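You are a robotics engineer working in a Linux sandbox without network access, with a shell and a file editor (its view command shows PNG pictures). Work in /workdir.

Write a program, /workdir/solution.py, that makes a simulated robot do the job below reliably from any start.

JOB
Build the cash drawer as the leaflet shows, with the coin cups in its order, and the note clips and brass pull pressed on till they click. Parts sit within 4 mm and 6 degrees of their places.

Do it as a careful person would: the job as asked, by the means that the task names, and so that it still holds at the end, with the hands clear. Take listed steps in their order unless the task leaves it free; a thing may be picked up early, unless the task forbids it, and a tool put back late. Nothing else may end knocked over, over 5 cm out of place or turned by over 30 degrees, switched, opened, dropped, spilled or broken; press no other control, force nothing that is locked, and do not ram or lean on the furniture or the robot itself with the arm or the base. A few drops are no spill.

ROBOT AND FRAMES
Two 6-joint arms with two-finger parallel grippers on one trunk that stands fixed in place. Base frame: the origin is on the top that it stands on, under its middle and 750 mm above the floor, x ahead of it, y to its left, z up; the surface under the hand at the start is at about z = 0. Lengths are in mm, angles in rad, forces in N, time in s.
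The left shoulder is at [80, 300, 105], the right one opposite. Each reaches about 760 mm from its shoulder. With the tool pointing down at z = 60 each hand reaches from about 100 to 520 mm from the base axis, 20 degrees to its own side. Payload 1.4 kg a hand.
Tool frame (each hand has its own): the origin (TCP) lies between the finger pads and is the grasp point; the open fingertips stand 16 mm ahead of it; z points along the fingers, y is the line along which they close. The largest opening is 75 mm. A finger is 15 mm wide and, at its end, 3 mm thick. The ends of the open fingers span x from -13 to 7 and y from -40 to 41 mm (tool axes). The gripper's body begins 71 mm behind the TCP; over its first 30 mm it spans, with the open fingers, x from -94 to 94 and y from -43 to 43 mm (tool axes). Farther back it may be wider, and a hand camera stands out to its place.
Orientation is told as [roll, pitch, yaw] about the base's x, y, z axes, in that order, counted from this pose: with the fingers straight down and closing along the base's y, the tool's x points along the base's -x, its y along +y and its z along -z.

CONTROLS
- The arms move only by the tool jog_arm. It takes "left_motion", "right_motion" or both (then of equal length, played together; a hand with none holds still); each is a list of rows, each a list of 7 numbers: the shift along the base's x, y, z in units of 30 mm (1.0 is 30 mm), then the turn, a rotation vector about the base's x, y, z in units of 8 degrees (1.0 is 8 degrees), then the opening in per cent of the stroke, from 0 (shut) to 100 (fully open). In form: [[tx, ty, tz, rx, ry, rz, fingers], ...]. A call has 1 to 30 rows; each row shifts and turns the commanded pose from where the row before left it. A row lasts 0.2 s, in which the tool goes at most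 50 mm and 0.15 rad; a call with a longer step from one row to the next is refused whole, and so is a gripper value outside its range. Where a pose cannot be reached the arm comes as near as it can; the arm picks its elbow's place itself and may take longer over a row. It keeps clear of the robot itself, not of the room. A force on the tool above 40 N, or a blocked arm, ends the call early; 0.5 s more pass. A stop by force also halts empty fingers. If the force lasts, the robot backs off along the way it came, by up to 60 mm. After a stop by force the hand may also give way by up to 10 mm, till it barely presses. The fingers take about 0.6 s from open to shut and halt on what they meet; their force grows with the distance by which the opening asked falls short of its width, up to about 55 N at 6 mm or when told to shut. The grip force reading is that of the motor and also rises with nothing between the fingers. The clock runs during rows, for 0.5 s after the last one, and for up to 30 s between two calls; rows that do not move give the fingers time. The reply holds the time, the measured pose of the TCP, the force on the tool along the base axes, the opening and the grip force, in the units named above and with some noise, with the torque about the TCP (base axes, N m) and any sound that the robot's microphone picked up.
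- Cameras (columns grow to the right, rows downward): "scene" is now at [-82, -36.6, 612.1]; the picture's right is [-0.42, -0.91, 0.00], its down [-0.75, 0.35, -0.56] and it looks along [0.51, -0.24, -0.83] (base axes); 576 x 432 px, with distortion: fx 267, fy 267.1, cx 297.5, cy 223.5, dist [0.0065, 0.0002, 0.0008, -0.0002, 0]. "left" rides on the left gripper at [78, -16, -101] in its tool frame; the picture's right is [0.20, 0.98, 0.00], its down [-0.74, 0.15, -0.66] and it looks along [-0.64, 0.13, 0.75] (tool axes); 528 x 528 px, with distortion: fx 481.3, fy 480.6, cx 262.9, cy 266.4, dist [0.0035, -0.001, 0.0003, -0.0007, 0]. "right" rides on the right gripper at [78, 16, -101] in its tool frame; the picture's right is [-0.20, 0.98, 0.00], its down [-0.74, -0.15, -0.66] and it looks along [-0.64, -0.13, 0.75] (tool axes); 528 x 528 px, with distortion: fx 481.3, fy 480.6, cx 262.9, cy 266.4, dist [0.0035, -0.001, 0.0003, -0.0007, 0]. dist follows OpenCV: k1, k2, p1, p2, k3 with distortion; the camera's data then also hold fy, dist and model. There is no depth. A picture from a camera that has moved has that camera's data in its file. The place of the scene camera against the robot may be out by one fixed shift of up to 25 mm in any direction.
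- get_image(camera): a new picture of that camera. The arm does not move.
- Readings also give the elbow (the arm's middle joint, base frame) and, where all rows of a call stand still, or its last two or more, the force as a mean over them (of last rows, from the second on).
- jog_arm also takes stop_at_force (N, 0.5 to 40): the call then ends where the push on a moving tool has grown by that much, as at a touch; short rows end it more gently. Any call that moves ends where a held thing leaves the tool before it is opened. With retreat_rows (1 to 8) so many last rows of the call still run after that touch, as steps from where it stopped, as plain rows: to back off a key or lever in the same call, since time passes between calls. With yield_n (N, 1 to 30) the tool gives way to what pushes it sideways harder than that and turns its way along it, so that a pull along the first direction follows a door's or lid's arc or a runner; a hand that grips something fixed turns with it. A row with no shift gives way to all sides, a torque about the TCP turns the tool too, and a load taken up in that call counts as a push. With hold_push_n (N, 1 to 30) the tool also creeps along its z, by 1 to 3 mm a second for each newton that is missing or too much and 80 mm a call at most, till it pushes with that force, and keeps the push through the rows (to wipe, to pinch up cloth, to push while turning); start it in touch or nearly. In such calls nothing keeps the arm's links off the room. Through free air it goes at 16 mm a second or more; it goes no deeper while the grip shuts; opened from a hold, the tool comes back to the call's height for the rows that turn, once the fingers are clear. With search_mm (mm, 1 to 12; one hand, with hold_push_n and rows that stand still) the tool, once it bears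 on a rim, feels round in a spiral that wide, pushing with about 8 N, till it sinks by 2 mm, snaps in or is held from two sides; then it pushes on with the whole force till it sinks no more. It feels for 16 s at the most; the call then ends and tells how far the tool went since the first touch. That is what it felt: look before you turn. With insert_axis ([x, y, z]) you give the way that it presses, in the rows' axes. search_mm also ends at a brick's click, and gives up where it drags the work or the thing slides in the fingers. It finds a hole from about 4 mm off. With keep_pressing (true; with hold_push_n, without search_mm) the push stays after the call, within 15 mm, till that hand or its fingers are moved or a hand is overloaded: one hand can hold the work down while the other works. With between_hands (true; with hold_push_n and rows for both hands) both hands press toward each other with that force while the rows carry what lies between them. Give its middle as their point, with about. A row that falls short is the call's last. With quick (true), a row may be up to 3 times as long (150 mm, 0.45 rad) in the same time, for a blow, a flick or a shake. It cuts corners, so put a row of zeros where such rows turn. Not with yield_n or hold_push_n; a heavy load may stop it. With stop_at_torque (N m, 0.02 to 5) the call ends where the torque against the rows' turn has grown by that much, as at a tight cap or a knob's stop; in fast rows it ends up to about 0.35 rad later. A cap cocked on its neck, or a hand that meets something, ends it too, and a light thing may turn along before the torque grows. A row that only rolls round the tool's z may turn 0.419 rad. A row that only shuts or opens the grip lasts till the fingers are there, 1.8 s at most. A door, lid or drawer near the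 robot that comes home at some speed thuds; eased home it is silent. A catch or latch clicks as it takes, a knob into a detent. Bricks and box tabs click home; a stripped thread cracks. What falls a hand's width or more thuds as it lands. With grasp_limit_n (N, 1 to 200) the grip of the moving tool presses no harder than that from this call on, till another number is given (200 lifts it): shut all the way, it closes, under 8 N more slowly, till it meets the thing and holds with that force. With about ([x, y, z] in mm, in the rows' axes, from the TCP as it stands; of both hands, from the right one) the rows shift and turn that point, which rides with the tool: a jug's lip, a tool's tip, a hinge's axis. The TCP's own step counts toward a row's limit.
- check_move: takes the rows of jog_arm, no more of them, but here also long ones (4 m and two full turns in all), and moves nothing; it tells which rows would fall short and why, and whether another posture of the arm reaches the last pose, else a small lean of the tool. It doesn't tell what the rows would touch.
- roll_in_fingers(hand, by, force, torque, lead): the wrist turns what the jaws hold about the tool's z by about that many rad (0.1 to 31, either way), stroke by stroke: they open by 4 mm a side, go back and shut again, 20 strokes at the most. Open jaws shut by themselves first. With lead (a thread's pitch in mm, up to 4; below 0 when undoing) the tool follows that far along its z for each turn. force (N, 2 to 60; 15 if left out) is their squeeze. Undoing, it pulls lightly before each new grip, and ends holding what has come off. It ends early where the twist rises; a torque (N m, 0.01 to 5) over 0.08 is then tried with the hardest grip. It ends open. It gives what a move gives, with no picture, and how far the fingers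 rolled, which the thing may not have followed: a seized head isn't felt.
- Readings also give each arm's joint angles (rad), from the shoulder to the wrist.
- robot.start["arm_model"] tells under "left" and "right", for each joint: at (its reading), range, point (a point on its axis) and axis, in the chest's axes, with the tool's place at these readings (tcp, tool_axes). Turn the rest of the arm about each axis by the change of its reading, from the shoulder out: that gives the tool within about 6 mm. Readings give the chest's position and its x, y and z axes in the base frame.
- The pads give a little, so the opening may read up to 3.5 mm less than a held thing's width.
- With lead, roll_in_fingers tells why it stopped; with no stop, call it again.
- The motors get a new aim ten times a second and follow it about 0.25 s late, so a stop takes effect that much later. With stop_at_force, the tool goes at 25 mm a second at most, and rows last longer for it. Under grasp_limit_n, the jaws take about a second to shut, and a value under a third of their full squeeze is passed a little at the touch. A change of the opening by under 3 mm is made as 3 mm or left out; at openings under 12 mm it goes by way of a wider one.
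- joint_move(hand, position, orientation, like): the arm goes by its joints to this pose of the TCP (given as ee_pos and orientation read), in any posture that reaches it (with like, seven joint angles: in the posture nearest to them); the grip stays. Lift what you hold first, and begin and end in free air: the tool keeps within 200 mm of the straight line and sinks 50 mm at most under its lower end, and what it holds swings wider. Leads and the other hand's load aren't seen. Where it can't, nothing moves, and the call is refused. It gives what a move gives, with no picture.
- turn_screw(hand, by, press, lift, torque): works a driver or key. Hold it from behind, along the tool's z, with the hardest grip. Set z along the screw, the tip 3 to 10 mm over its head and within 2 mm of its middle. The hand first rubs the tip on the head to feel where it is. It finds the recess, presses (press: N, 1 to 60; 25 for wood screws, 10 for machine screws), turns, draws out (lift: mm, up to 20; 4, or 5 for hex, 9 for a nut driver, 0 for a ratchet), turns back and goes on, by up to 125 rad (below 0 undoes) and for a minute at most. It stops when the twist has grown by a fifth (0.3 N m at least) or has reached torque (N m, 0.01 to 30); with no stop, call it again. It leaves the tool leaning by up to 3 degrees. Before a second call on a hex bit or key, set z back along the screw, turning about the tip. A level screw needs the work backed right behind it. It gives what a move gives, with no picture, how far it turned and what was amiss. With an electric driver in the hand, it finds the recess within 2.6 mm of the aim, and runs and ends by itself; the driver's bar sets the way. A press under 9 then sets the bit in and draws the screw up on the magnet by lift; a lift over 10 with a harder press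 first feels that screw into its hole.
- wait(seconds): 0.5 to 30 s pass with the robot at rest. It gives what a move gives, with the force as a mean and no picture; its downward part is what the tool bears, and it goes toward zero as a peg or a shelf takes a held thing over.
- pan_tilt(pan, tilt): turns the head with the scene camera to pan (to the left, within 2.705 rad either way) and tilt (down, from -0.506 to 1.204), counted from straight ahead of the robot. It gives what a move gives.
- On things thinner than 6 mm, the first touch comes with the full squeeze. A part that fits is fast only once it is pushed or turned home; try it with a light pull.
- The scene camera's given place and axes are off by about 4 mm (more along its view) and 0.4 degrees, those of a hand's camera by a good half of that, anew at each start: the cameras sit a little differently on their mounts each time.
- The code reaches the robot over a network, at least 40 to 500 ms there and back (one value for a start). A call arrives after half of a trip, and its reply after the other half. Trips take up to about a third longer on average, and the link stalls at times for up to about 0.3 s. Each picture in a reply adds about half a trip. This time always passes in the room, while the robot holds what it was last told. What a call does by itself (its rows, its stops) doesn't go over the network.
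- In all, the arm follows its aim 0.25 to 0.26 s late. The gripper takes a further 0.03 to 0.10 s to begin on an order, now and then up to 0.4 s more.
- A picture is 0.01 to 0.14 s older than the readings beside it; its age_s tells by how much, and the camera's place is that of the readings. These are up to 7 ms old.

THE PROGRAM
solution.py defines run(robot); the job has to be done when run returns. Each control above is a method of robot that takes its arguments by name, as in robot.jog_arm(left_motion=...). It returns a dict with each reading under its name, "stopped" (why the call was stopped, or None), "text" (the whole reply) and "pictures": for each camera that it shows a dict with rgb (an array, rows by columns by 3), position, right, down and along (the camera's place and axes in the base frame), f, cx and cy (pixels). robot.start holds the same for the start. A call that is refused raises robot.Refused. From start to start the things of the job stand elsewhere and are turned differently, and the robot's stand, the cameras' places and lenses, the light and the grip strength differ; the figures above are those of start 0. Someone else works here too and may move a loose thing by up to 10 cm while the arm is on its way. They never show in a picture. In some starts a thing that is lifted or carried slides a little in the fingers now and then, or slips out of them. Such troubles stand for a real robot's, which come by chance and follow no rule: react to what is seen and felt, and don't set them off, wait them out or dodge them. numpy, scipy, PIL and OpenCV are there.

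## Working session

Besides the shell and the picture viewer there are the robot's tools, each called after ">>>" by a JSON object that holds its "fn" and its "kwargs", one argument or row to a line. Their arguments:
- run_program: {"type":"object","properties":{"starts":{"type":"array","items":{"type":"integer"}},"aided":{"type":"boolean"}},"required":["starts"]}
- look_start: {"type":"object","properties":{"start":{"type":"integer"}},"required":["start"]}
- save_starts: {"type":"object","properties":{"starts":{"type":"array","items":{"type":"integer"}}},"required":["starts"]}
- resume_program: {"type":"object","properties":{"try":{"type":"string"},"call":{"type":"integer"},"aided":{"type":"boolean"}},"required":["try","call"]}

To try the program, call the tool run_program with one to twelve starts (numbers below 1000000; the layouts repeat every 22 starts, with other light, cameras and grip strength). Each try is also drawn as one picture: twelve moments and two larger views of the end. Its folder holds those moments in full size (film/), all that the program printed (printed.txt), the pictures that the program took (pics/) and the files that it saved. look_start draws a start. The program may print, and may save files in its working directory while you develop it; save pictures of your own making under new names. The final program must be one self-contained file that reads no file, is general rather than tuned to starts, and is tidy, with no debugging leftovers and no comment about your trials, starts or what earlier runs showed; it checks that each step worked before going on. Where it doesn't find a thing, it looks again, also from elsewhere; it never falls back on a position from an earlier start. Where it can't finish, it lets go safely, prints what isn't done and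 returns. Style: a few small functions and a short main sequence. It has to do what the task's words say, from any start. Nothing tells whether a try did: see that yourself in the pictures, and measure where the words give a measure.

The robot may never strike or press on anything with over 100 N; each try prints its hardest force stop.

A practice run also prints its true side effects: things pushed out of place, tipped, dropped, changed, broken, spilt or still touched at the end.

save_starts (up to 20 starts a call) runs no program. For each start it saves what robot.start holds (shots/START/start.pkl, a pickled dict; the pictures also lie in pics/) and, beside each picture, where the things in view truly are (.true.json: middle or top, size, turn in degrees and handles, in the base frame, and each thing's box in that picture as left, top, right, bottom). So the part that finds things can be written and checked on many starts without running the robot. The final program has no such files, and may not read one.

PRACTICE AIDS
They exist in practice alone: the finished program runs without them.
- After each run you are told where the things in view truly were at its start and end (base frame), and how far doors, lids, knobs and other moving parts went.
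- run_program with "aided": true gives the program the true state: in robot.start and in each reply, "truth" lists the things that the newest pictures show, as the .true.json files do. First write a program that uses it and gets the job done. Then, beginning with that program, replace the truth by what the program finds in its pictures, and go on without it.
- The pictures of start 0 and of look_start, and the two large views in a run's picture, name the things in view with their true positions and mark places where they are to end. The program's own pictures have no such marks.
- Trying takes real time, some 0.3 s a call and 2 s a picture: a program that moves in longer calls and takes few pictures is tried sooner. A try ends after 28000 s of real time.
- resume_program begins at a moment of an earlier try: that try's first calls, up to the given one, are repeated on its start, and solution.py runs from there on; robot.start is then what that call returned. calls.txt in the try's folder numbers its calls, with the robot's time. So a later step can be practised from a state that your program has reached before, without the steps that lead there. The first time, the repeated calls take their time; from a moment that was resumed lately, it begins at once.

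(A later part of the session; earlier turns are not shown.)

```bash
cd /workdir && ls && wc -l src/*.py && cat src/a_geometry.py src/b_parts.py
```

```text
__pycache__
ba.py
bfit.py
build.py
data.py
dev.py
e1.py
e2.py
ex.py
fake.py
geo.py
kin.py
lag.py
lg.sh
mfit.py
mon.sh
mont.py
ms.py
old
ortho.py
ov.py
pics
runs
rv.py
shots
sol.py
solution.py
src
st.py
st2.py
start0
sub.py
t1.py
t10.py
t11.py
t12.py
t2.py
t3.py
t4.py
t5.py
t6.py
t7.py
t8.py
t9.py
tmp
vis.py
why.py
x1.py
x10.py
x11.py
x12.py
x2.py
x3.py
x4.py
x5.py
x6.py
x7.py
x8.py
x9.py
z.py
  140 src/a_geometry.py
  157 src/b_parts.py
  307 src/c_arm.py
  254 src/d_vision.py
  201 src/e_world.py
  334 src/f_finding.py
  181 src/g_planning.py
  242 src/h_handling.py
  109 src/i_main.py
 1925 total
"""Builds the cash drawer of the leaflet with two arms.

Every thing is a solid model whose edges are matched to the camera pictures. One Kalman filter
holds the places of all things, the cameras and the errors of the arms. Lengths are in mm.
"""
import itertools
import re
from contextlib import suppress
from functools import lru_cache
from types import SimpleNamespace

import cv2
import numpy as np
from scipy.optimize import linear_sum_assignment
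from scipy.spatial import ConvexHull
from scipy.spatial.transform import Rotation


class Trouble(Exception):
    """A step did not work."""


class Stopped(Trouble):
    """The robot ended a move early."""


# ---------------------------------------------------------------- poses and solids

def pose(x=0, y=0, z=0, roll=0, pitch=0, yaw=0):
    """A 4x4 pose from a place and angles in degrees."""
    T = np.eye(4)
    T[:3, :3] = Rotation.from_euler('xyz', [roll, pitch, yaw], degrees=True).as_matrix()
    T[:3, 3] = x, y, z
    return T


def from_twist(twist):
    """Poses from shifts and rotation vectors."""
    twist = np.array(twist, float)
    T = np.broadcast_to(np.eye(4), twist.shape[:-1] + (4, 4)).copy()
    T[..., :3, :3] = Rotation.from_rotvec(twist[..., 3:]).as_matrix()
    T[..., :3, 3] = twist[..., :3]
    return T


def to_twist(T):
    return np.r_[T[:3, 3], Rotation.from_matrix(T[:3, :3]).as_rotvec()]


def inv(T):
    return np.linalg.inv(T)


def turn_between(T, other):
    """The angle between two poses, in degrees."""
    return np.degrees(norm(to_twist(inv(T) @ other)[3:]))


def apply(T, points):
    return np.asarray(points, float) @ np.swapaxes(T[..., :3, :3], -1, -2) + T[..., None, :3, 3]


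def skew(v):
    return np.cross(np.eye(3), v)


def adjoint(T):
    R = T[:3, :3]
    return np.block([[R, skew(T[:3, 3]) @ R], [np.zeros((3, 3)), R]])


def norm(v):
    return np.linalg.norm(v, axis=-1)


def box(x0, x1, y0, y1, z0, z1):
    return np.array(list(itertools.product((x0, x1), (y0, y1), (z0, z1))), float)


def rod(a, b, radius, sides=8):
    a, b = np.array(a, float), np.array(b, float)
    u, v = np.linalg.svd([b - a])[2][1:]
    turn = np.arange(sides)[:, None] * 2 * np.pi / sides
    ring = radius * (u * np.cos(turn) + v * np.sin(turn))
    return np.r_[a + ring, b + ring]


def mirrored(*solids):
    return [np.array(solid) * [1, side, 1] for solid in solids for side in (1, -1)]


class Shape:
    """A union of convex solids, with flat marks drawn on it."""

    def __init__(self, solids, marks=()):
        self.solids = [np.array(corners, float) for corners in solids]
        self.planes, edges = [], []
        for corners in self.solids:
            planes = ConvexHull(corners).equations
            planes = planes[np.unique(planes.round(3) + 0.0, axis=0, return_index=True)[1]]
            on = (np.abs(corners @ planes[:, :3].T + planes[:, 3]) < 0.02).astype(int)
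            self.planes.append(planes)
            edges += list(corners[np.argwhere(np.triu(on @ on.T, 1) >= 2)])
        self.solid_edges = len(edges)
        for mark in marks:
            edges += list(np.stack([mark, np.roll(mark, 1, axis=0)], axis=1))
        self.edges = np.array(edges, float)
        self.corners = np.vstack(self.solids)
        self.middle = (self.corners.min(0) + self.corners.max(0)) / 2
        self.radius = norm(self.corners - self.middle).max()
        self.skins = {}

    def edge_pieces(self, step):
        """Middles and half-lengths of pieces of the edges, and the edge that each is on."""
        start, run = self.edges[:, 0], self.edges[:, 1] - self.edges[:, 0]
        count = np.maximum(1, np.round(norm(run) / step)).astype(int)
        edge = np.repeat(np.arange(len(count)), count)
        share = (np.concatenate([np.arange(n) for n in count]) + 0.5) / count[edge]
        return start[edge] + run[edge] * share[:, None], (run / count[:, None])[edge] / 2, edge

    def gap(self, points, far=30.0):
        """Distance of points from the shape, negative inside it and at most `far`."""
        gaps = np.full(points.shape[:-1], far)
        near = (np.abs(points - self.middle) < np.ptp(self.corners, axis=0) / 2 + far).all(-1)
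        if near.any():
            gaps[near] = np.min([(planes[:, :3] @ points[near].T + planes[:, 3:]).max(0) for planes in self.planes], 0)
        return np.minimum(gaps, far)

    def skin(self, step):
        """Points all over the surface, about a step apart."""
        if step not in self.skins:
            points = [self.corners]
            for corners in self.solids:
                for a, b, c in corners[ConvexHull(corners).simplices]:
                    n = int(max(norm([a - b, b - c, c - a])) / step * 1.5) + 1
                    i, j = np.nonzero(np.add.outer(np.arange(n + 1), np.arange(n + 1)) <= n)
                    points.append(a + np.outer(i / n, b - a) + np.outer(j / n, c - a))
            points = np.vstack(points)
            self.skins[step] = points[np.unique(np.floor(points / step), axis=0, return_index=True)[1]]
        return self.skins[step]


# ---------------------------------------------------------------- the things of the job
# In each thing's own frame x points to the drawer's back, y to its left and z up.

def case_shape():
    def tail(z, x, neck, wide):
        return [[-103.5, 141 + s * neck, z] for s in (1, -1)] + [[x, 141 + s * wide, z] for s in (1, -1)]
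    return Shape([box(-103.5, 111.5, -140, 140, 0, 8)] + mirrored(
        box(-103.5, 111.5, 140, 147, 0, 60), box(-103.5, -45.8, 135, 140, 8, 60),
        box(-39.2, 86.65, 135, 140, 8, 60), box(99.35, 111.5, 135, 140, 8, 60),
        tail(0, -111.5, 4, 6) + tail(56, -111.5, 4, 6), tail(56, -111.5, 4, 6) + tail(60, -108.4, 2.4, 4.4)))


def rack_shape():
    teeth = (-112, -94), (-86, -56), (-48, -18), (-10, 21), (35, 70), (90, 112.5)
    return Shape([box(-112, 112.5, -94, 94, 0, 6)] + mirrored(*(box(*tooth, 71, 85, 6, 16.8) for tooth in teeth)))


def back_shape():
    holes = [box(-3.15, 3.15, y - 3.15, y + 3.15, 26, 26)[[0, 2, 6, 4]] for y in (-92, 0, 92)]
    return Shape([box(-2.1, 6, -139, 139, -26, 26), box(-6, -2.1, -42.7, 42.7, -26, 26)]
                 + mirrored(box(-6, -2.1, 49.3, 139, -26, 26)), holes)


def rail_shape():
    return Shape([box(-3, 3, -139, 139, -17, -0.5), box(-3, 3, -42.5, 42.5, -0.5, 17)]
                 + mirrored(box(-3, 3, 49.5, 139, -0.5, 17)))


def divider_shape():
    crest = [[x, y, z] for x, z in ((-28, 11), (96.5, 11), (96.5, 23), (-12, 23)) for y in (-3, 3)]
    return Shape([box(-96.5, -39.55, -3, 3, -23, -5.7), box(-32.45, 96.5, -3, 3, -23, -5.7),
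                  box(-96.5, 96.5, -3, 3, -5.7, 11), crest])


def front_shape():
    sockets = [box(9, 9, y - 4.5, y + 4.5, -35, 19)[[0, 1, 3, 2]] for y in (-141, 141)]
    keyhole = rod([-9, 0, 0], [-10, 0, 0], 9, 12)[:12]
    return Shape([box(-9, 9, -158, 158, -35, 30)] + mirrored(box(-9, 9, 25.7, 158, 30, 35)), sockets + [keyhole])


def cup_shape():
    def ring(a, b, cut, z):
        half = np.array([[a, b - cut, z], [a - cut, b, z], [cut - a, b, z], [-a, b - cut, z]])
        return np.r_[half, half * [-1, -1, 1]]
    rings = [ring(28, 21, 3, 30), ring(26, 19, 2, 30), ring(26.7, 19, 3, 0), ring(24.7, 17, 2, 0)]
    walls = [np.vstack([r[[i - 1, i]] for r in rings]) for i in range(8)]
    return Shape(walls + [np.r_[rings[3], ring(24.7, 17, 2, 2)], box(25, 28, -14.2, 14.2, 30, 54)])


def clip_shape():
    head = np.r_[box(-6.5, 6.5, -12, 12, 1.5, 17.1), box(-5.6, 5.6, -12.9, 12.9, 1.5, 17.1), box(-5.6, 5.6, -12, 12, 0.6, 18)]
    peg = np.r_[box(-2.9, 2.9, -2.9, 2.9, -7.3, 0.6), box(-1.5, 1.5, -1.5, 1.5, -10.4, -10.4)[::2]]
    wire = [-6.5, 9.1, 8.2], [-21.1, 9.1, 7.3], [-81.7, 9.1, -46.1]
    return Shape([head, peg, rod([-81.7, -12.8, -46.1], [-81.7, 12.8, -46.1], 3.9, 12)]
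                 + mirrored(rod(*wire[:2], 0.8, 4), rod(*wire[1:], 0.8, 4)))


def pull_shape():
    return Shape([box(-11.6, 11.6, -25, 25, 0, 2.2), box(9.2, 11.6, -25, 25, -16.3, 0),
                  box(-11.6, -9.2, -25, 25, -14.1, 0), box(-24, -9.2, -25, 25, -16.3, -14.1)])


def leaflet_shape():
    cells = [box(0, 0, y, y + 102, z, z + 89) for y in (-204, -102, 0, 102) for z in (96, 185)]
    cells += [box(0, 0, y, y + 204, 7, 96) for y in (-204, 0)]
    return Shape([apply(LEAFLET_FACE, box(0, 2, -213.5, 213.5, 0, 304))], [apply(LEAFLET_FACE, c[[0, 1, 3, 2]]) for c in cells])


@lru_cache(maxsize=None)
def finger_shape(opening, grow=0.0):
    def section(z, x0, x1, inner, outer):
        return [[x, opening / 2 + y, z] for x in (x0 - grow, x1 + grow) for y in (inner - grow / 4, outer + grow)]
    cuts = [section(15.5 + grow, -5, 5.6, 0, 2.6), section(-14.5, -26, 6, 0, 7.2),
            section(-36, -50, 6.2, 1.2, 16), section(-51, -95, 6.3, 2, 21.5), section(-70, -95, 6.3, 2, 24)]
    slider = box(-95, 10, -opening / 2 - 25, opening / 2 + 25, -80, -65)
    return Shape(mirrored(*(a + b for a, b in zip(cuts, cuts[1:]))) + [slider])


def grasps(place, width, tilts, shifts=(0,), back=0, cost=0.0, seats=True, squeeze=200):
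    """Grasps that close along the y of `place` and come down its z, tilted about y, shifted along x and drawn back.

    seats: whether the part can be fitted with them; squeeze: the most that the fingers may press, in N.
    """
    return [SimpleNamespace(pose=place @ pose(shift, pitch=tilt) @ pose(z=back, yaw=flip) @ TOOL_DOWN, width=width,
                            cost=cost + (shift / 25) ** 2, seats=seats, squeeze=squeeze)
            for tilt in tilts for shift in shifts for flip in (0, 180)]


def side_grasps(places, width, depth, shifts=(0,), squeeze=200):
    """Grasps for a part that has fallen over, with the fingertips going `depth` past each place."""
    backs = {tilt: 15.5 + (5.6 * abs(np.sin(np.radians(tilt))) - depth) / np.cos(np.radians(tilt)) for tilt in range(-30, 31, 15)}
    return [grasp for place in places for tilt, back in backs.items()
            for grasp in grasps(place, width, [tilt], shifts, back, seats=False, squeeze=squeeze)]


def both_sides(place):
    return [place @ side for side in ON_SIDES]


class Kind:
    """A sort of thing.

    rests: the ways it can lie on the table, the upright one first; propped: ways it may lie on something.
    entry: the height over its place at which it first meets the drawer; slack: the x at which it has most room there.
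    lumps: the solids that bear its colour, if not all.
    """

    def __init__(self, shape, weight=0.0, holds=(), rests=(), entry=0, propped=(), lumps=(), slack=0.0, clicks=False):
        self.shape, self.weight, self.grasps, self.entry, self.slack, self.clicks = shape, weight, holds, entry, slack, clicks
        self.rests, self.propped = [pose(z=-apply(rest, shape.corners)[:, 2].min()) @ rest for rest in rests], list(propped)
        self.lumps = [shape.solids[k] for k in lumps] or [shape.corners]
        self.painted = Shape([shape.solids[k] for k in lumps] or shape.solids)


TOOL_DOWN = pose(pitch=180)
LEAFLET_FACE = pose(pitch=32.3)
LEANS = range(-24, 25, 8)
UPRIGHT, ON_SIDES, ON_ENDS = [pose()], [pose(roll=90), pose(roll=-90)], [pose(pitch=90), pose(pitch=-90)]
JIG = Kind(Shape([box(112.8, 127.8, -69.5, 69.5, 0, 11.5), box(-119.5, -104.5, -69.5, 69.5, 0, 5.4)]
                 + mirrored(box(-68.3, 68.3, 148.1, 163.1, 0, 11.5))))
CASE = Kind(case_shape())
RACK = Kind(rack_shape())
HOLDER = Kind(Shape([box(-7, 7, -70, 70, 0, 51), box(-58, -42, -134.5, -79.5, 0, 30)]))
LEAFLET = Kind(leaflet_shape())
BACK = Kind(back_shape(), 1.1,
            grasps(pose(z=12, yaw=90), 12, LEANS, (-20, 0, 20)) + side_grasps(both_sides(pose(yaw=90)), 52, 4, (-20, 20)),
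            UPRIGHT + ON_ENDS, 52)
RAIL = Kind(rail_shape(), 0.35,
            grasps(pose(z=6, yaw=90), 6, LEANS, (-20, 0, 20)) + side_grasps(both_sides(pose(yaw=90)), 34, 2.3, (-20, 20)),
            UPRIGHT + ON_ENDS, 52)
DIVIDER = Kind(divider_shape(), 0.3, grasps(pose(-16, z=10), 6, LEANS, (0, 8)) + side_grasps(both_sides(pose(28)), 46, 2.3),
               UPRIGHT + ON_SIDES, 52, slack=-0.8)
FRONT = Kind(front_shape(), 2.7,
             grasps(pose(z=16, yaw=90), 18, LEANS, (-15, 0, 15)) + side_grasps(both_sides(pose(z=-2.5, yaw=90)), 65, 6, (-17, 17)),
             UPRIGHT + ON_ENDS, 54, slack=-1.0)
CUP = Kind(cup_shape(), 0.15,
           grasps(pose(26.5, z=52, yaw=90), 3, LEANS) + grasps(pose(26.5, z=52, yaw=90), 3, (-48, -36, 36, 48), cost=2, seats=False)
           + grasps(pose(z=26), 42, range(-45, 46, 15), cost=4, seats=False, squeeze=20)
           + side_grasps(both_sides(pose(z=12, pitch=90)), 55, 0, squeeze=20)
           + side_grasps([pose(z=12, pitch=pitch) for pitch in (90, 180, -90)], 40, 2, squeeze=20),
           UPRIGHT + ON_SIDES + ON_ENDS + [pose(pitch=204)], 68)
CLIP = Kind(clip_shape(), 0.15,
            grasps(pose(z=19), 25.6, range(-40, 33, 8)) + side_grasps(both_sides(pose(-81.7, 0, -46.1, pitch=-41)), 7.8, 7),
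            [pose(pitch=25.7)] + ON_SIDES + [pose(pitch=219)], 10.4, [pose(z=50)], lumps=(0, 2), clicks=True)
PULL = Kind(pull_shape(), 0.4,
            grasps(pose(z=5, yaw=90), 23.2, range(-40, 41, 8), (-12, 0, 12)) + grasps(pose(-5, z=4), 50, LEANS, cost=2)
            + side_grasps([pose(-8, z=-5, pitch=180), pose(z=-3, pitch=-90)], 50, 6) + side_grasps(both_sides(pose(z=-3, pitch=90)), 23.2, -16),
            UPRIGHT + ON_ENDS[:1] + [pose(pitch=180), pose(pitch=-53)] + ON_SIDES, 21.3, [pose(z=32)], clicks=True)

HAND = Shape([box(-95, 12, -44, 44, -101, -71), rod([-44, 0, -101], [-44, 0, -190], 40), box(68, 104, -34, 34, -128, -92),
              box(-10, 68, -24, 24, -145, -105)])
DRAWER = Shape([box(-140, 128, -165, 165, 0, 76)])
STAND = Shape([rod([0, 0, 0], [0, 0, 25], 55), rod([0, 0, 0], [-135, 0, 560], 30)] + mirrored(box(22, 98, 196, 404, 0, 3)))
BENCHES = Shape([box(158, 600, 62, 1200, 70, 101), box(240, 600, 62, 1200, 0, 190),
                 box(100, 155, 420, 1200, 0, 44), box(62, 155, 390, 1200, 0, 18)])
```

```bash
cd /workdir && cat src/c_arm.py src/d_vision.py
```

```text
# ---------------------------------------------------------------- the filter

class Filter:
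    """Kalman filter over small corrections to all poses and calibrations."""

    SIZE = 192

    def __init__(self):
        self.x, self.cov, self.used = np.zeros(self.SIZE), np.zeros((self.SIZE, self.SIZE)), 0

    def add(self, sigma):
        slots = slice(self.used, self.used + len(sigma))
        self.used = slots.stop
        self.reset(slots, np.diag(np.square(sigma)))
        return slots

    def reset(self, slots, cov):
        self.x[slots] = self.cov[slots] = self.cov[:, slots] = 0
        self.cov[slots, slots] = cov

    def observe(self, slope, error, sigma):
        """Takes in that a quantity, which depends on the state by `slope`, is `error` more than was thought."""
        link = self.cov @ slope
        gain = link / (slope @ link + sigma ** 2)
        self.x, self.cov = self.x + gain * error, self.cov - np.outer(gain, link)

    def fade(self, slots, keep, sigma):
        """Lets a passing error forget its past."""
        self.x[slots] *= keep
        self.cov[slots] *= keep
        self.cov[:, slots] *= keep
        self.cov[slots, slots] += np.eye(slots.stop - slots.start) * sigma ** 2 * (1 - keep ** 2)


def spread(sigma, about=np.eye(4)):
    """Covariance of a pose from doubts (mm, degrees) along the axes of a frame that rides on it."""
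    A = adjoint(about) * np.r_[sigma[:3], np.radians(sigma[3:])]
    return A @ A.T


class Node:
    """An estimated pose, in the world or on a parent."""

    def __init__(self, kalman):
        self.kalman, self.slots = kalman, kalman.add(np.zeros(6))
        self.base, self.parent = np.eye(4), None

    def put(self, local, cov, parent=None):
        self.base, self.parent = local, parent
        self.kalman.reset(self.slots, cov)
        return self

    def doubt(self, cov):
        self.kalman.cov[self.slots, self.slots] += cov

    @property
    def local(self):
        return self.base @ from_twist(self.kalman.x[self.slots])

    @property
    def pose(self):
        return self.parent.pose @ self.local if self.parent else self.local

    def jacobian(self):
        J = adjoint(inv(self.local)) @ self.parent.jacobian() if self.parent else np.zeros((6, Filter.SIZE))
        J[:, self.slots] += np.eye(6)
        return J


# ---------------------------------------------------------------- the arms

JOINTS = [0, 1, 3, 4, 5, 6]
STIFFNESS = np.array([80, 80, 80, 10, 10, 10]) * 1000.0
PLAY = 0.0025
ORIGIN = SimpleNamespace(pose=np.eye(4))


def picture_pose(picture):
    u, _, v = np.linalg.svd(np.array([picture[key] for key in ('right', 'down', 'along')], float).T)
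    T = pose(*picture['position'])
    T[:3, :3] = u @ v
    return T


class Arm:
    """Kinematics, calibration and motion of one arm. `q` is read, `command` is what was asked."""

    def __init__(self, robot, side, kalman):
        self.robot, self.side, self.kalman = robot, side, kalman
        model, chest = robot.start['arm_model'][side], np.array(robot.start['chest position'])
        self.home, self.limits, axes, points = (np.array(model[key])[JOINTS] for key in ('at', 'range', 'axis', 'point'))
        self.limits += np.outer([0.012] * 5 + [0.035], [1, -1])  # the robot shifts an aim that is at a joint's end
        self.limits[2, 0] = 0.45  # a straighter elbow loses control of the reach
        self.axes, self.points = axes / norm(axes)[:, None], points + chest
        self.column = Shape([rod(self.points[0] * [1, 1, 0], self.points[0] * [1, 1, 0] + [0, 0, 415], 55)])
        self.screws = np.zeros((6, 4, 4))
        for screw, axis, point in zip(self.screws, self.axes, self.points):
            screw[:3] = np.c_[skew(axis), np.cross(point, axis)]
        self.tool = pose(*(model['tcp'] + chest))
        self.tool[:3, :3] = Rotation.from_matrix(np.transpose(model['tool_axes'])).as_matrix()
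        self.usual = np.array([0, 0.3, 1.5, 1.25, 1.57, 0])
        self.shift, self.offset, self.scale, self.play = (kalman.add(np.zeros(n)) for n in (3, 6, 6, 6))
        self.forget()
        self.lags, self.sense = np.array([[0] * 6, [4, 14, 11, 11, 11, 10], [-5, -20, -16, -11, -11, -11]]) / 1000, np.zeros(6, int)
        self.q, self.load, self.grasp, self.other, self.clicked = self.home, None, None, None, False
        self.read(robot.start)
        self.command, self.grip, self.squeeze = self.q, min(100, self.width / 0.75), 200
        self.mount = inv(self.forward(self.q, raw=True)) @ picture_pose(robot.start['pictures'][side])
        self.camera = Node(kalman).put(self.mount, spread([1.5, 1.5, 2, 0.25, 0.25, 0.25]), self)

    def forget(self):
        """Starts the calibration afresh: the joints may be out by degrees, yet the tool by millimetres only."""
        link = np.eye(21)
        link[:3, 3:9] = -self.rates(self.usual, raw=True)[1][:3]
        link *= [7, 7, 6, 0.02, 0.02, 0.03, 0.06, 0.05, 0.05, 0.004, 0.012, 0.008, 0.008, 0.004, 0.004] + [PLAY] * 6
        self.kalman.reset(slice(self.shift.start, self.play.stop), link @ link.T)

    def chain(self, q, raw=False):
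        """Tool poses, joint axes and points on them; with the calibration unless raw."""
        x = self.kalman.x * (not raw)
        turn = q + x[self.offset] + x[self.play] + x[self.scale] * (q - self.usual) - self.home
        T, axes, points = pose(*x[self.shift]), [], []
        for j, screw in enumerate(self.screws):
            angle = turn[..., j, None, None]
            T = T @ (np.eye(4) + np.sin(angle) * screw + (1 - np.cos(angle)) * (screw @ screw))
            axes.append(T[..., :3, :3] @ self.axes[j])
            points.append(T[..., :3, :3] @ self.points[j] + T[..., :3, 3])
        return T @ self.tool, np.stack(axes, -2), np.stack(points, -2)

    def forward(self, q, raw=False):
        return self.chain(q, raw)[0]

    def rates(self, q, raw=False):
        """Tool poses, and the tool's speed and spin for each joint."""
        T, axes, points = self.chain(q, raw)
        return T, np.concatenate([np.cross(axes, T[..., None, :3, 3] - points), axes], -1).swapaxes(-1, -2)

    @property
    def pose(self):
        return self.forward(self.q)

    def jacobian(self):
        T, rates = self.rates(self.q)
        J = np.zeros((6, Filter.SIZE))
        J[:3, self.shift] = np.eye(3)
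        J[:, self.offset] = J[:, self.play] = rates
        J[:, self.scale] = rates * (self.q - self.usual)
        return np.kron(np.eye(2), T[:3, :3].T) @ J

    def first_guess(self, T):
        q = np.broadcast_to(self.usual, T.shape[:-2] + (6,)).copy()
        wrist = T[..., :3, 3] - 165 * T[..., :3, 2] - self.points[0]
        q[..., 0] = np.arctan2(wrist[..., 1], wrist[..., 0]) * self.axes[0, 2]
        R = inv(self.forward(q)) @ T
        twist = np.arctan2(R[..., 1, 0] - R[..., 0, 1], R[..., 0, 0] + R[..., 1, 1])
        q[..., 5] = twist * (self.axes[5] @ self.tool[:3, 2])
        return q

    def solve(self, T, q=None, margin=0.025, lever=200, raw=False):
        """Joint angles nearest to tool poses, and the miss in mm; a radian counts as `lever` mm."""
        q = self.first_guess(T) if q is None else np.broadcast_to(q, T.shape[:-2] + (6,))
        low, high = self.limits[:, 0] + margin, self.limits[:, 1] - margin
        for _ in range(16):
            now, J = self.rates(q, raw)
            turn = np.cross(now[..., :3, :3], T[..., :3, :3], axis=-2).sum(-1) / 2
            error = np.concatenate([T[..., :3, 3] - now[..., :3, 3], turn * lever], -1)[..., None]
            J[..., 3:, :] *= lever
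            free = np.ones(q.shape, bool)
            for _ in range(2):
                A = (J * free[..., None, :]).swapaxes(-1, -2)
                step = np.linalg.solve(A @ A.swapaxes(-1, -2) + np.eye(6) * lever ** 2 / 400, A @ error)[..., 0]
                free &= ~((q >= high) & (step > 0) | (q <= low) & (step < 0))
            q = np.clip(q + step / np.maximum(1, np.abs(step).max(-1, keepdims=True) / 0.45), low, high)
            if np.abs(step).max() < 1e-4:
                break
        miss = self.forward(q, raw) - T
        return q, np.sqrt((miss[..., :3, 3] ** 2).sum(-1) + (miss[..., :3, :3] ** 2).sum((-1, -2)) * lever ** 2 / 2)

    def read(self, reply):
        told = pose(*reply[self.side + '_ee_pos'], *np.degrees(reply[self.side + '_orientation'])) @ TOOL_DOWN
        q = self.solve(told, np.array(reply[self.side + '_joint angles'])[JOINTS], margin=-0.2, raw=True)[0]
        self.kalman.fade(self.play, np.exp(-np.abs(q - self.q).sum() / 1.2), PLAY)
        self.q, self.width = q, reply[self.side + '_grip_width']
        self.force = np.array(reply[self.side + '_wrist_force'])

    def send(self, commands, **options):
        """Plays joint commands as rows, and listens for what clicks home or pops out."""
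        for first in range(0, len(commands), 30):
            batch = np.clip(commands[first:first + 30], *self.limits.T)
            T = self.forward(np.vstack([self.command, batch]), raw=True)
            turns = Rotation.from_matrix(T[1:, :3, :3] @ T[:-1, :3, :3].swapaxes(1, 2)).as_rotvec(degrees=True)
            rows = np.c_[np.diff(T[:, :3, 3], axis=0) / 30, turns / 8, np.full(len(batch), self.grip)]
            try:
                reply = self.robot.jog_arm(**{self.side + '_motion': rows.tolist()}, **options)
            except self.robot.Refused as refusal:
                raise Trouble(f'a move was refused: {refusal}') from refusal
            self.read(reply)
            self.other.read(reply)
            self.command = self.q + self.lag(self.sense) if 'out of reach' in reply['text'] else batch[-1]
            for sound in re.findall('click|snap|pop', reply['text']):
                self.clicked = sound != 'pop'
            if reply['stopped']:
                self.command = self.q
                raise Stopped(f'the {self.side} arm was stopped: {reply["stopped"]}')
            if self.load and not self.grips():
                raise Trouble('it slipped out of the fingers')

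    def anchor(self, q):
        """Goes by the joints to angles close by, after which the robot's aim is known exactly."""
        T = self.forward(q, raw=True)
        turn = Rotation.from_matrix((T @ inv(TOOL_DOWN))[:3, :3]).as_euler('xyz')
        with suppress(self.robot.Refused):
            self.read(self.robot.joint_move(hand=self.side, position=T[:3, 3].tolist(), orientation=turn.tolist(),
                                            like=np.insert(q, 2, 0).tolist()))
            self.command = q

    def grips(self):
        """Whether the opening is that of the last grasp."""
        return max(1, self.grasp.width - 4) < self.width < self.grasp.width + 2

    def follow(self, way, speed=40, force=np.zeros(3), still=1, free=False):
        """Moves through joint angles, at most `speed` mm a row, leading each joint by its lag.

        A move that is `free` of all touch has to arrive, and teaches the lags.
        """
        way = np.vstack([self.q, way])
        way = way[np.r_[True, norm(np.diff(way, axis=0))[:-1] > 0.002, True]]
        way = np.delete(way, -2, 0) if len(way) > 2 and norm(way[-1] - way[-2]) < 0.002 else way
        T = self.forward(way)
        steps = np.diff(way, axis=0)
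        rows = np.maximum(norm(np.diff(T[:, :3, 3], axis=0)) / speed, norm(steps) / min(0.1, speed / 300))
        clock = np.r_[0, np.cumsum(rows + 1e-9)]
        count = int(clock[-1]) + 2
        share = np.arange(1, count + 1) / count
        ease = min(1.0, 2.5 / count) / (2 * np.pi)
        times = (share - ease * np.sin(2 * np.pi * share)) * clock[-1]
        path = np.array([np.interp(times, clock, angles) for angles in way.T]).T
        commands, force = [], force + [0, 0, self.load.kind.weight if self.load else 0]
        for q, step in zip(path, steps[np.clip(np.searchsorted(clock, times) - 1, 0, len(steps) - 1)]):
            self.sense = np.sign(step).astype(int) * (np.ptp(way, axis=0) > 0.002)
            commands.append(q + self.lag(self.sense) + self.rates(q)[1][:3].T @ force / STIFFNESS)
        self.send(self.evened(commands + commands[-1:] * still))
        if free:
            miss = way[-1] - self.q
            if np.abs(miss).max() > 0.08:
                raise Trouble(f'the {self.side} arm was held back')
            self.lags[self.sense, range(6)] += 0.2 * np.clip(miss, -0.012, 0.012) * (steps[-3:].sum(0) * self.sense > 0.005)

    def push(self, force=0):
        """Bears down with a force from where the tool is; with none, it eases off."""
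        self.follow([self.q], force=np.array([0, 0, -force]), still=2)

    def lag(self, sense):
        """How far each joint trails its command when it turns this way."""
        return self.lags[sense, range(6)]

    def evened(self, commands):
        """Halves steps that are too long for a row."""
        path = np.vstack([self.command, commands])
        while True:
            T = self.forward(path, raw=True)
            shifts, turns = norm(np.diff(T[:, :3, 3], axis=0)), np.linalg.norm(np.diff(T[:, :3, :3], axis=0), axis=(1, 2)) / np.sqrt(2)
            k = np.nonzero((shifts > 48) | (turns > 0.14) | (norm(np.diff(path, axis=0)) > 0.3))[0]
            if not len(k):
                return path[1:]
            path = np.insert(path, k + 1, (path[k] + path[k + 1]) / 2, axis=0)

    def line(self, T, speed=20, **options):
        """Moves the tool straight to a pose, or as near as the joints allow."""
        start = self.pose
        shift, turn = T[:3, 3] - start[:3, 3], to_twist(inv(start) @ T)[3:]
        share = np.linspace(0, 1, int(max(norm(shift) / 12, norm(turn) / 0.1)) + 2)[1:, None]
        poses = start @ from_twist(share * np.r_[0, 0, 0, turn])
        poses[:, :3, 3] += share * shift
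        self.follow(self.solve(poses, self.q, margin=0.012, lever=100)[0], speed, **options)

    def settle(self, T, within=1.5, tries=3):
        """Nudges the joints till the tool reads as at the pose."""
        goal = self.solve(T, self.q, margin=0.012, lever=100)[0]
        for _ in range(tries):
            error = np.clip(goal - self.q, -0.04, 0.04)
            if norm(self.rates(self.q)[1] @ error * [1, 1, 0.6, 100, 100, 100]) < within:
                return
            sense = np.sign(error).astype(int) * (np.abs(error) > 0.002)
            lead = np.where(sense == self.sense, np.clip(self.command - self.q, -0.04, 0.04), self.lag(sense))
            command = np.where(sense, self.q + 0.8 * error + lead, self.command)
            self.sense = np.where(sense, sense, self.sense)
            self.send(self.evened([(self.command + command) / 2, command]))

    def open(self, width, squeeze=200):
        """Sets the opening in mm and the limit of the grip's force, and waits for the fingers."""
        options = {} if squeeze == self.squeeze else {'grasp_limit_n': squeeze}
        self.grip, self.squeeze = float(np.clip(width / 0.75, 0, 100)), squeeze
        self.send([self.command] * 3, **options)

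    def links(self, q):
        """Shoulder, elbow, the forearm's end and the wrist."""
< truncated lines 300-305 >
... / norm(b - a), b + (b - a) * 30 / norm(b - a), 45) for a, b in zip(joints, joints[1:])]
        foot = rod(self.points[0] * [1, 1, 0], self.points[0] + [0, 0, 80], 55)
        return [(ORIGIN, Shape(rods + [foot])), (self, HAND), (self, finger_shape(round(self.width), 1.5))]


# ---------------------------------------------------------------- pictures

DIRECTIONS = 12
LOG_COLOUR = np.array([[0.33, 0.33, 0.33], [1, 0, -1], [0.7, -1.4, 0.7]], np.float32)


class Outline(SimpleNamespace):
    """Pieces of visible edges: points and runs in the camera's frame, pixels, normals, weights."""


class View:
    """An undistorted picture. `scene` lists what is in it, as (node, shape) pairs."""

    def __init__(self, picture, camera, scene):
        self.camera, self.scene, self.maps = camera, scene, {}
        self.focal = np.array([picture['f'], picture.get('fy', picture['f'])])
        self.centre = np.array([picture['cx'], picture['cy']])
        self.size = np.array(picture['rgb'].shape[1::-1])
        K = np.c_[np.r_[np.diag(self.focal), [[0, 0]]], np.r_[self.centre, 1]]
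        grid = cv2.initUndistortRectifyMap(K, np.array(picture.get('dist', np.zeros(5))), None, K, self.size, cv2.CV_32FC1)
        self.rgb = cv2.remap(picture['rgb'], *grid, cv2.INTER_CUBIC, borderMode=cv2.BORDER_REPLICATE)
        self.colour = np.log(self.rgb.astype(np.float32) + 20) @ LOG_COLOUR.T
        self.open = np.ones(self.size[::-1], np.uint8)

    def pixels(self, points):
        return points[..., :2] / np.maximum(points[..., 2:], 5) * self.focal + self.centre

    def project(self, points):
        return self.pixels(apply(inv(self.camera.pose), points))

    def rays(self, pixels):
        return np.c_[(pixels - self.centre) / self.focal, np.ones(len(pixels))]

    def on_level(self, pixels, z):
        """Where the rays of pixels meet a height."""
        T = self.camera.pose
        rays = self.rays(pixels) @ T[:3, :3].T
        return T[:3, 3] + rays * (z - T[2, 3]) / np.minimum(rays[:, 2:], -1e-3)

    def lookup(self, image, pixels):
        """Values of an image at pixels, zero outside it."""
        u, v = np.moveaxis(np.rint(pixels).astype(int), -1, 0)
        inside = (u >= 0) & (v >= 0) & (u < self.size[0]) & (v < self.size[1])
        return image[v * inside, u * inside] * inside

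    def paint(self, image, shape, T, value):
        for corners in shape.solids:
            points = apply(inv(self.camera.pose) @ T, corners)
            ahead, behind = points[points[:, 2] > 20][:, None], points[points[:, 2] <= 20]
            cuts = ahead + (behind - ahead) * (ahead[..., 2:] - 20) / (ahead[..., 2:] - behind[:, 2:])
            if len(ahead):
                pixels = self.pixels(np.r_[ahead[:, 0], cuts.reshape(-1, 3)])
                cv2.fillConvexPoly(image, cv2.convexHull(np.rint(pixels).astype(np.int32)), value)
        return image

    def cast(self, placed, pixels):
        """Depth, normal and index of the nearest of (shape, pose) pairs under each pixel."""
        rays = self.rays(pixels)
        depth, normal, index = np.full(len(rays), 1e5), np.zeros((len(rays), 3)), np.full(len(rays), -1)
        for k, (shape, T) in enumerate(placed):
            for corners, planes in zip(shape.solids, shape.planes):
                points = apply(T, corners)
                if points[:, 2].max() < 5:
                    continue
                drawn = self.pixels(points)
                near = np.nonzero(((pixels >= drawn.min(0)) & (pixels <= drawn.max(0))).all(1) | (points[:, 2].min() < 5))[0]
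                if not len(near):
                    continue
                normals = planes[:, :3] @ T[:3, :3].T
                slope = rays[near] @ normals.T + 1e-12
                meet = (normals @ T[:3, 3] - planes[:, 3]) / slope
                entries = np.where(slope < 0, meet, -1e9)
                entry = entries.max(1)
                hit = (entry > 0) & (entry < np.where(slope < 0, 1e9, meet).min(1)) & (entry < depth[near])
                depth[near[hit]], normal[near[hit]], index[near[hit]] = entry[hit], normals[entries.argmax(1)[hit]], k
        return depth, normal, index

    def outline(self, bodies, piece=10, beyond=0):
        """The edges of bodies that should show; `beyond` widens the picture and sees through the robot."""
        to_camera = inv(self.camera.pose)
        scene = [(body, body.shape) for body in bodies]
        scene += [(node, shape) for node, shape in self.scene
                  if node not in bodies and (node.known if isinstance(node, Body) else not beyond)]
        placed = [(shape, to_camera @ node.pose) for node, shape in scene]
        columns = []
        for k, (shape, T) in enumerate(placed[:len(bodies)]):
            points, runs, edge = shape.edge_pieces(piece * np.median(norm(apply(T, shape.corners))) / self.focal[0])
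            columns.append((points, apply(T, points), runs @ T[:3, :3].T, edge, np.full(len(edge), k), edge >= shape.solid_edges))
        local, points, runs, edge, body, drawn = (np.concatenate(column) for column in zip(*columns))
        pixels = self.pixels(points)
        along = self.pixels(points + runs) - pixels
        keep = (points[:, 2] > 20) & (norm(along) > 0.8)
        keep &= ((pixels > 2 - beyond) & (pixels < self.size - 3 + beyond)).all(1) if beyond else self.lookup(self.open, pixels) > 0
        keep = np.nonzero(keep)[0]
        across = along[keep, ::-1] * [1, -1] / norm(along[keep])[:, None]
        probes = (pixels[keep] + np.array([0, -0.7, 0.7, -3, 3])[:, None, None] * across).reshape(-1, 2)
        depth, normal, index = self.cast(placed, probes)
        hits, normal = (self.rays(probes) * depth[:, None]).reshape(5, -1, 3), normal.reshape(5, -1, 3)
        index = index.reshape(5, -1)

        def differ(a, b):
            bent = ((normal[a] * normal[b]).sum(1) < 0.85) | (np.abs(((hits[a] - hits[b]) * normal[a]).sum(1)) > 1.2)
            return (index[a] != index[b]) | (index[a] >= 0) & bent
        shows = (hits[0, :, 2] > points[keep, 2] - 0.5) & (differ(1, 2) | drawn[keep]) & (index[1:3] == body[keep]).any(0)
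        shows = np.nonzero(shows)[0]
        shows = shows[np.unique(np.c_[pixels[keep] / 2, np.abs(across[:, 0]) * 3][shows].round(), axis=0, return_index=True)[1]]
        weight = np.minimum(1, norm(along[keep]) * 2 / piece) * np.where(differ(1, 3) | differ(2, 4), 0.3, 1)
        keep = keep[shows]
        return Outline(local=local[keep], points=points[keep], runs=runs[keep], pixels=pixels[keep], along=along[keep],
                       across=across[shows], weight=weight[shows], edge=edge[keep], body=body[keep])

    def edges_near(self, outline, reach):
        """Offsets and strengths of the four clearest picture edges across each piece."""
        steps = np.arange(-reach - 1.5, reach + 1.51, 0.5)
        grid = (outline.pixels[:, None, None] + steps[:, None, None] * outline.across[:, None, None]
                + np.linspace(-0.8, 0.8, 5)[:, None] * outline.along[:, None, None]).astype(np.float32)
        flat = grid.reshape(len(grid), -1, 2)
        colour = cv2.remap(self.colour, flat, None, cv2.INTER_LINEAR).reshape(*grid.shape[:3], 3).mean(2)
        usable = cv2.remap(self.open, flat, None, cv2.INTER_NEAREST).reshape(grid.shape[:3]).min(2)
        change = norm(colour[:, 4:] - colour[:, :-4]) * usable[:, 2:-2]
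        a, b, c = change[:, :-2], change[:, 1:-1], change[:, 2:]
        strength = np.where((b > a) & (b >= c) & (a > 0) & (c > 0), b, 0)
        offset = steps[3:-3] + 0.25 * (a - c) / np.minimum(a - 2 * b + c, -1e-9) * (strength > 0)
        best = np.argsort(-strength, axis=1)[:, :4]
        return np.take_along_axis(offset, best, 1), np.take_along_axis(strength, best, 1)

    def edge_maps(self, blur):
        """Edge strength by direction, spread over `blur` pixels and near zero on average."""
        if None not in self.maps:
            smooth = cv2.GaussianBlur(self.colour, (0, 0), 0.8)
            dx, dy = cv2.Sobel(smooth, -1, 1, 0, ksize=1), cv2.Sobel(smooth, -1, 0, 1, ksize=1)
            y, x = np.mgrid[-5:6, -5:6]
            maps = []
            for angle in np.arange(DIRECTIONS) * np.pi / DIRECTIONS:
                c, s = float(np.cos(angle)), float(np.sin(angle))
                kernel = np.exp(-((x * c + y * s) / 0.6) ** 2 / 2 - ((y * c - x * s) / 3) ** 2 / 2)
                maps.append(cv2.transform(cv2.filter2D(dx * c + dy * s, -1, kernel / kernel.sum()) ** 2, np.ones((1, 3))))
            maps = np.array(maps)
            self.maps[None] = maps / (maps + 0.005) * (maps / (maps.max(0) + 1e-9)) ** 3 * self.open
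        if blur not in self.maps:
            usable, window, maps = self.open.astype(np.float32), (20 + 6 * blur,) * 2, []
            for strength in self.maps[None]:
                strength = cv2.GaussianBlur(cv2.dilate(strength, np.ones((blur // 2 * 2 + 1,) * 2)), (0, 0), blur * 0.6)
                maps.append((strength - 0.7 * cv2.blur(strength * usable, window) / (cv2.blur(usable, window) + 1e-3)) * usable)
            self.maps[blur] = np.pad(maps, ((0, 0), (1, 1), (1, 1)))
        return self.maps[blur]

    def edge_score(self, outline, moves, blur):
        """How well an outline lies on picture edges after each of some moves in the camera's frame."""
        maps, count, scores = self.edge_maps(blur), len(outline.points), []
        ends = np.r_[outline.points, outline.points + outline.runs]
        ends = np.c_[ends, np.ones(2 * count)].T.astype(np.float32)
        lens = np.c_[np.r_[np.diag(self.focal), [[0, 0]]], np.r_[self.centre, 1], np.zeros(3)]
        for first in range(0, len(moves), 400):
            u, v, depth = ((lens @ moves[first:first + 400]).astype(np.float32) @ ends).swapaxes(0, 1)
            u, v = u / np.maximum(depth, 5), v / np.maximum(depth, 5)
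            angle = np.arctan2(u[:, count:] - u[:, :count], v[:, :count] - v[:, count:])
            rows = np.clip(v[:, :count] + 1.5, 0, self.size[1] + 1).astype(int)
            columns = np.clip(u[:, :count] + 1.5, 0, self.size[0] + 1).astype(int)
            scores.append(maps[np.rint(angle * (DIRECTIONS / np.pi)).astype(int) % DIRECTIONS, rows, columns] @ outline.weight)
        return np.concatenate(scores)

    def relative(self, body):
        """A body's pose in the camera's frame, and how its twist there depends on the filter's state."""
        T = inv(self.camera.pose) @ body.pose
        return T, adjoint(T) @ body.jacobian() - self.camera.jacobian()

    def slopes(self, outline):
        """Pixels across each piece for each part of a twist in the camera's frame."""
        scaled = outline.across * self.focal / outline.points[:, 2:]
        slope = np.c_[scaled, -(scaled * outline.points[:, :2]).sum(1) / outline.points[:, 2]]
        return np.c_[slope, np.cross(outline.points, slope)]


def anneal(score, size, blurs, first=3000, keep=40, children=25):
    """Maximises score(samples of a unit normal, blur), from coarse to fine."""
    random = np.random.default_rng(0)
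    samples, step = np.r_[np.zeros((1, size)), random.normal(size=(first, size))], 0.35
    for blur in blurs:
        best = samples[np.argsort(-score(samples, blur))[:keep]]
        jumps = random.normal(size=(keep, children, size)) * random.uniform(0.2, 1.3, (keep, children, 1)) * step
        samples, step = np.r_[best, (best[:, None] + jumps).reshape(-1, size)], step * 0.72
    return samples[score(samples, blurs[-1]).argmax()]


def coarse_state(view, bodies):
    """The filter state that best lays the bodies, taken as one, on the picture's edges."""
    kalman = view.camera.kalman
    outline = view.outline(bodies, piece=14, beyond=40)
    if len(outline.points) < 6:
        return kalman.x
    T, J = view.relative(bodies[np.bincount(outline.body, outline.weight).argmax()])
    cov, slopes = J @ kalman.cov @ J.T, view.slopes(outline)
    doubt = np.sqrt(np.percentile(((slopes @ cov) * slopes).sum(1), 75))
    if doubt < 2:
        return kalman.x
    pivot = pose(*outline.points.mean(0))
    J = adjoint(inv(pivot)) @ J
    root = np.linalg.cholesky(J @ kalman.cov @ J.T + np.eye(6) * 1e-10)

    def score(samples, blur):
        moves = pivot @ from_twist(samples @ root.T) @ inv(pivot)
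        return view.edge_score(outline, moves, blur) - 0.25 * (samples ** 2).sum(1)
    best = anneal(score, 6, [blur for blur in (10, 10, 6, 6, 4, 4, 2, 2, 1, 1) if blur < doubt], int(min(4000, doubt * 200)))
    return kalman.x + kalman.cov @ J.T @ np.linalg.solve(root.T, best)


def fit(view, bodies, least=0.4, roughness=0.2):
    """Corrects the filter by the edges of bodies. Returns each body's share of edges found and edges due.

    The correction is kept only if the share of all is at least `least`.
    """
    kalman = view.camera.kalman
    prior, support = kalman.x, {body: (0, 0) for body in bodies}
    kalman.x = coarse_state(view, bodies)
    for reach, gate in (6, 2.5), (4, 1.4), (3, 0.8):
        outline = view.outline(bodies)
        if outline.weight.sum() < 3:
            kalman.x = prior
            return support
        offsets, strengths = view.edges_near(outline, reach)
        strengths = strengths ** 2 / (strengths ** 2 + 0.06 ** 2) * np.sqrt(strengths / (strengths.max(1, keepdims=True) + 1e-9))
        shown, member = np.unique(outline.body, return_inverse=True)
        J = np.vstack([view.relative(bodies[k])[1] for k in shown])
        H = (np.eye(len(shown))[member][:, :, None] * view.slopes(outline)[:, None]).reshape(len(member), -1)
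        _, edge, count = np.unique(outline.edge * 100 + member, return_inverse=True, return_counts=True)
        variance = gate ** 2 + np.minimum(count[edge], 8) * (roughness * view.focal[0] / outline.points[:, 2]) ** 2
        cov, start, step = J @ kalman.cov @ J.T, J @ (kalman.x - prior), np.zeros(len(J))
        for width in np.linspace(1.5, 1, 6) * gate:
            odds = strengths * np.exp(-0.5 * ((offsets - (H @ step)[:, None]) / width) ** 2)
            found = odds.sum(1) / (odds.sum(1) + 0.15)
            weighted = H.T * found * outline.weight / variance
            gain = np.linalg.inv(np.eye(len(J)) + weighted @ H @ cov)
            pull = gain @ weighted @ ((odds * offsets).sum(1) / (odds.sum(1) + 1e-9) + H @ start)
            step = cov @ pull - start
        kalman.x = prior + kalman.cov @ J.T @ pull
    for k, body in enumerate(bodies):
        weight = outline.weight * (outline.body == k)
        support[body] = (weight @ found / max(weight.sum(), 1e-9), weight.sum())
    if overall(support)[0] < least:
        kalman.x = prior
    else:
        link = kalman.cov @ J.T
        shrink = link @ gain @ weighted @ H @ link.T
        kalman.cov = kalman.cov - (shrink + shrink.T) / 2
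    return support


def overall(support):
    """The share of edges found and the edges due, over all bodies of a fit."""
    shares, weights = np.transpose(list(support.values()))
    return shares @ weights / max(weights.sum(), 1e-9), weights.sum()
```

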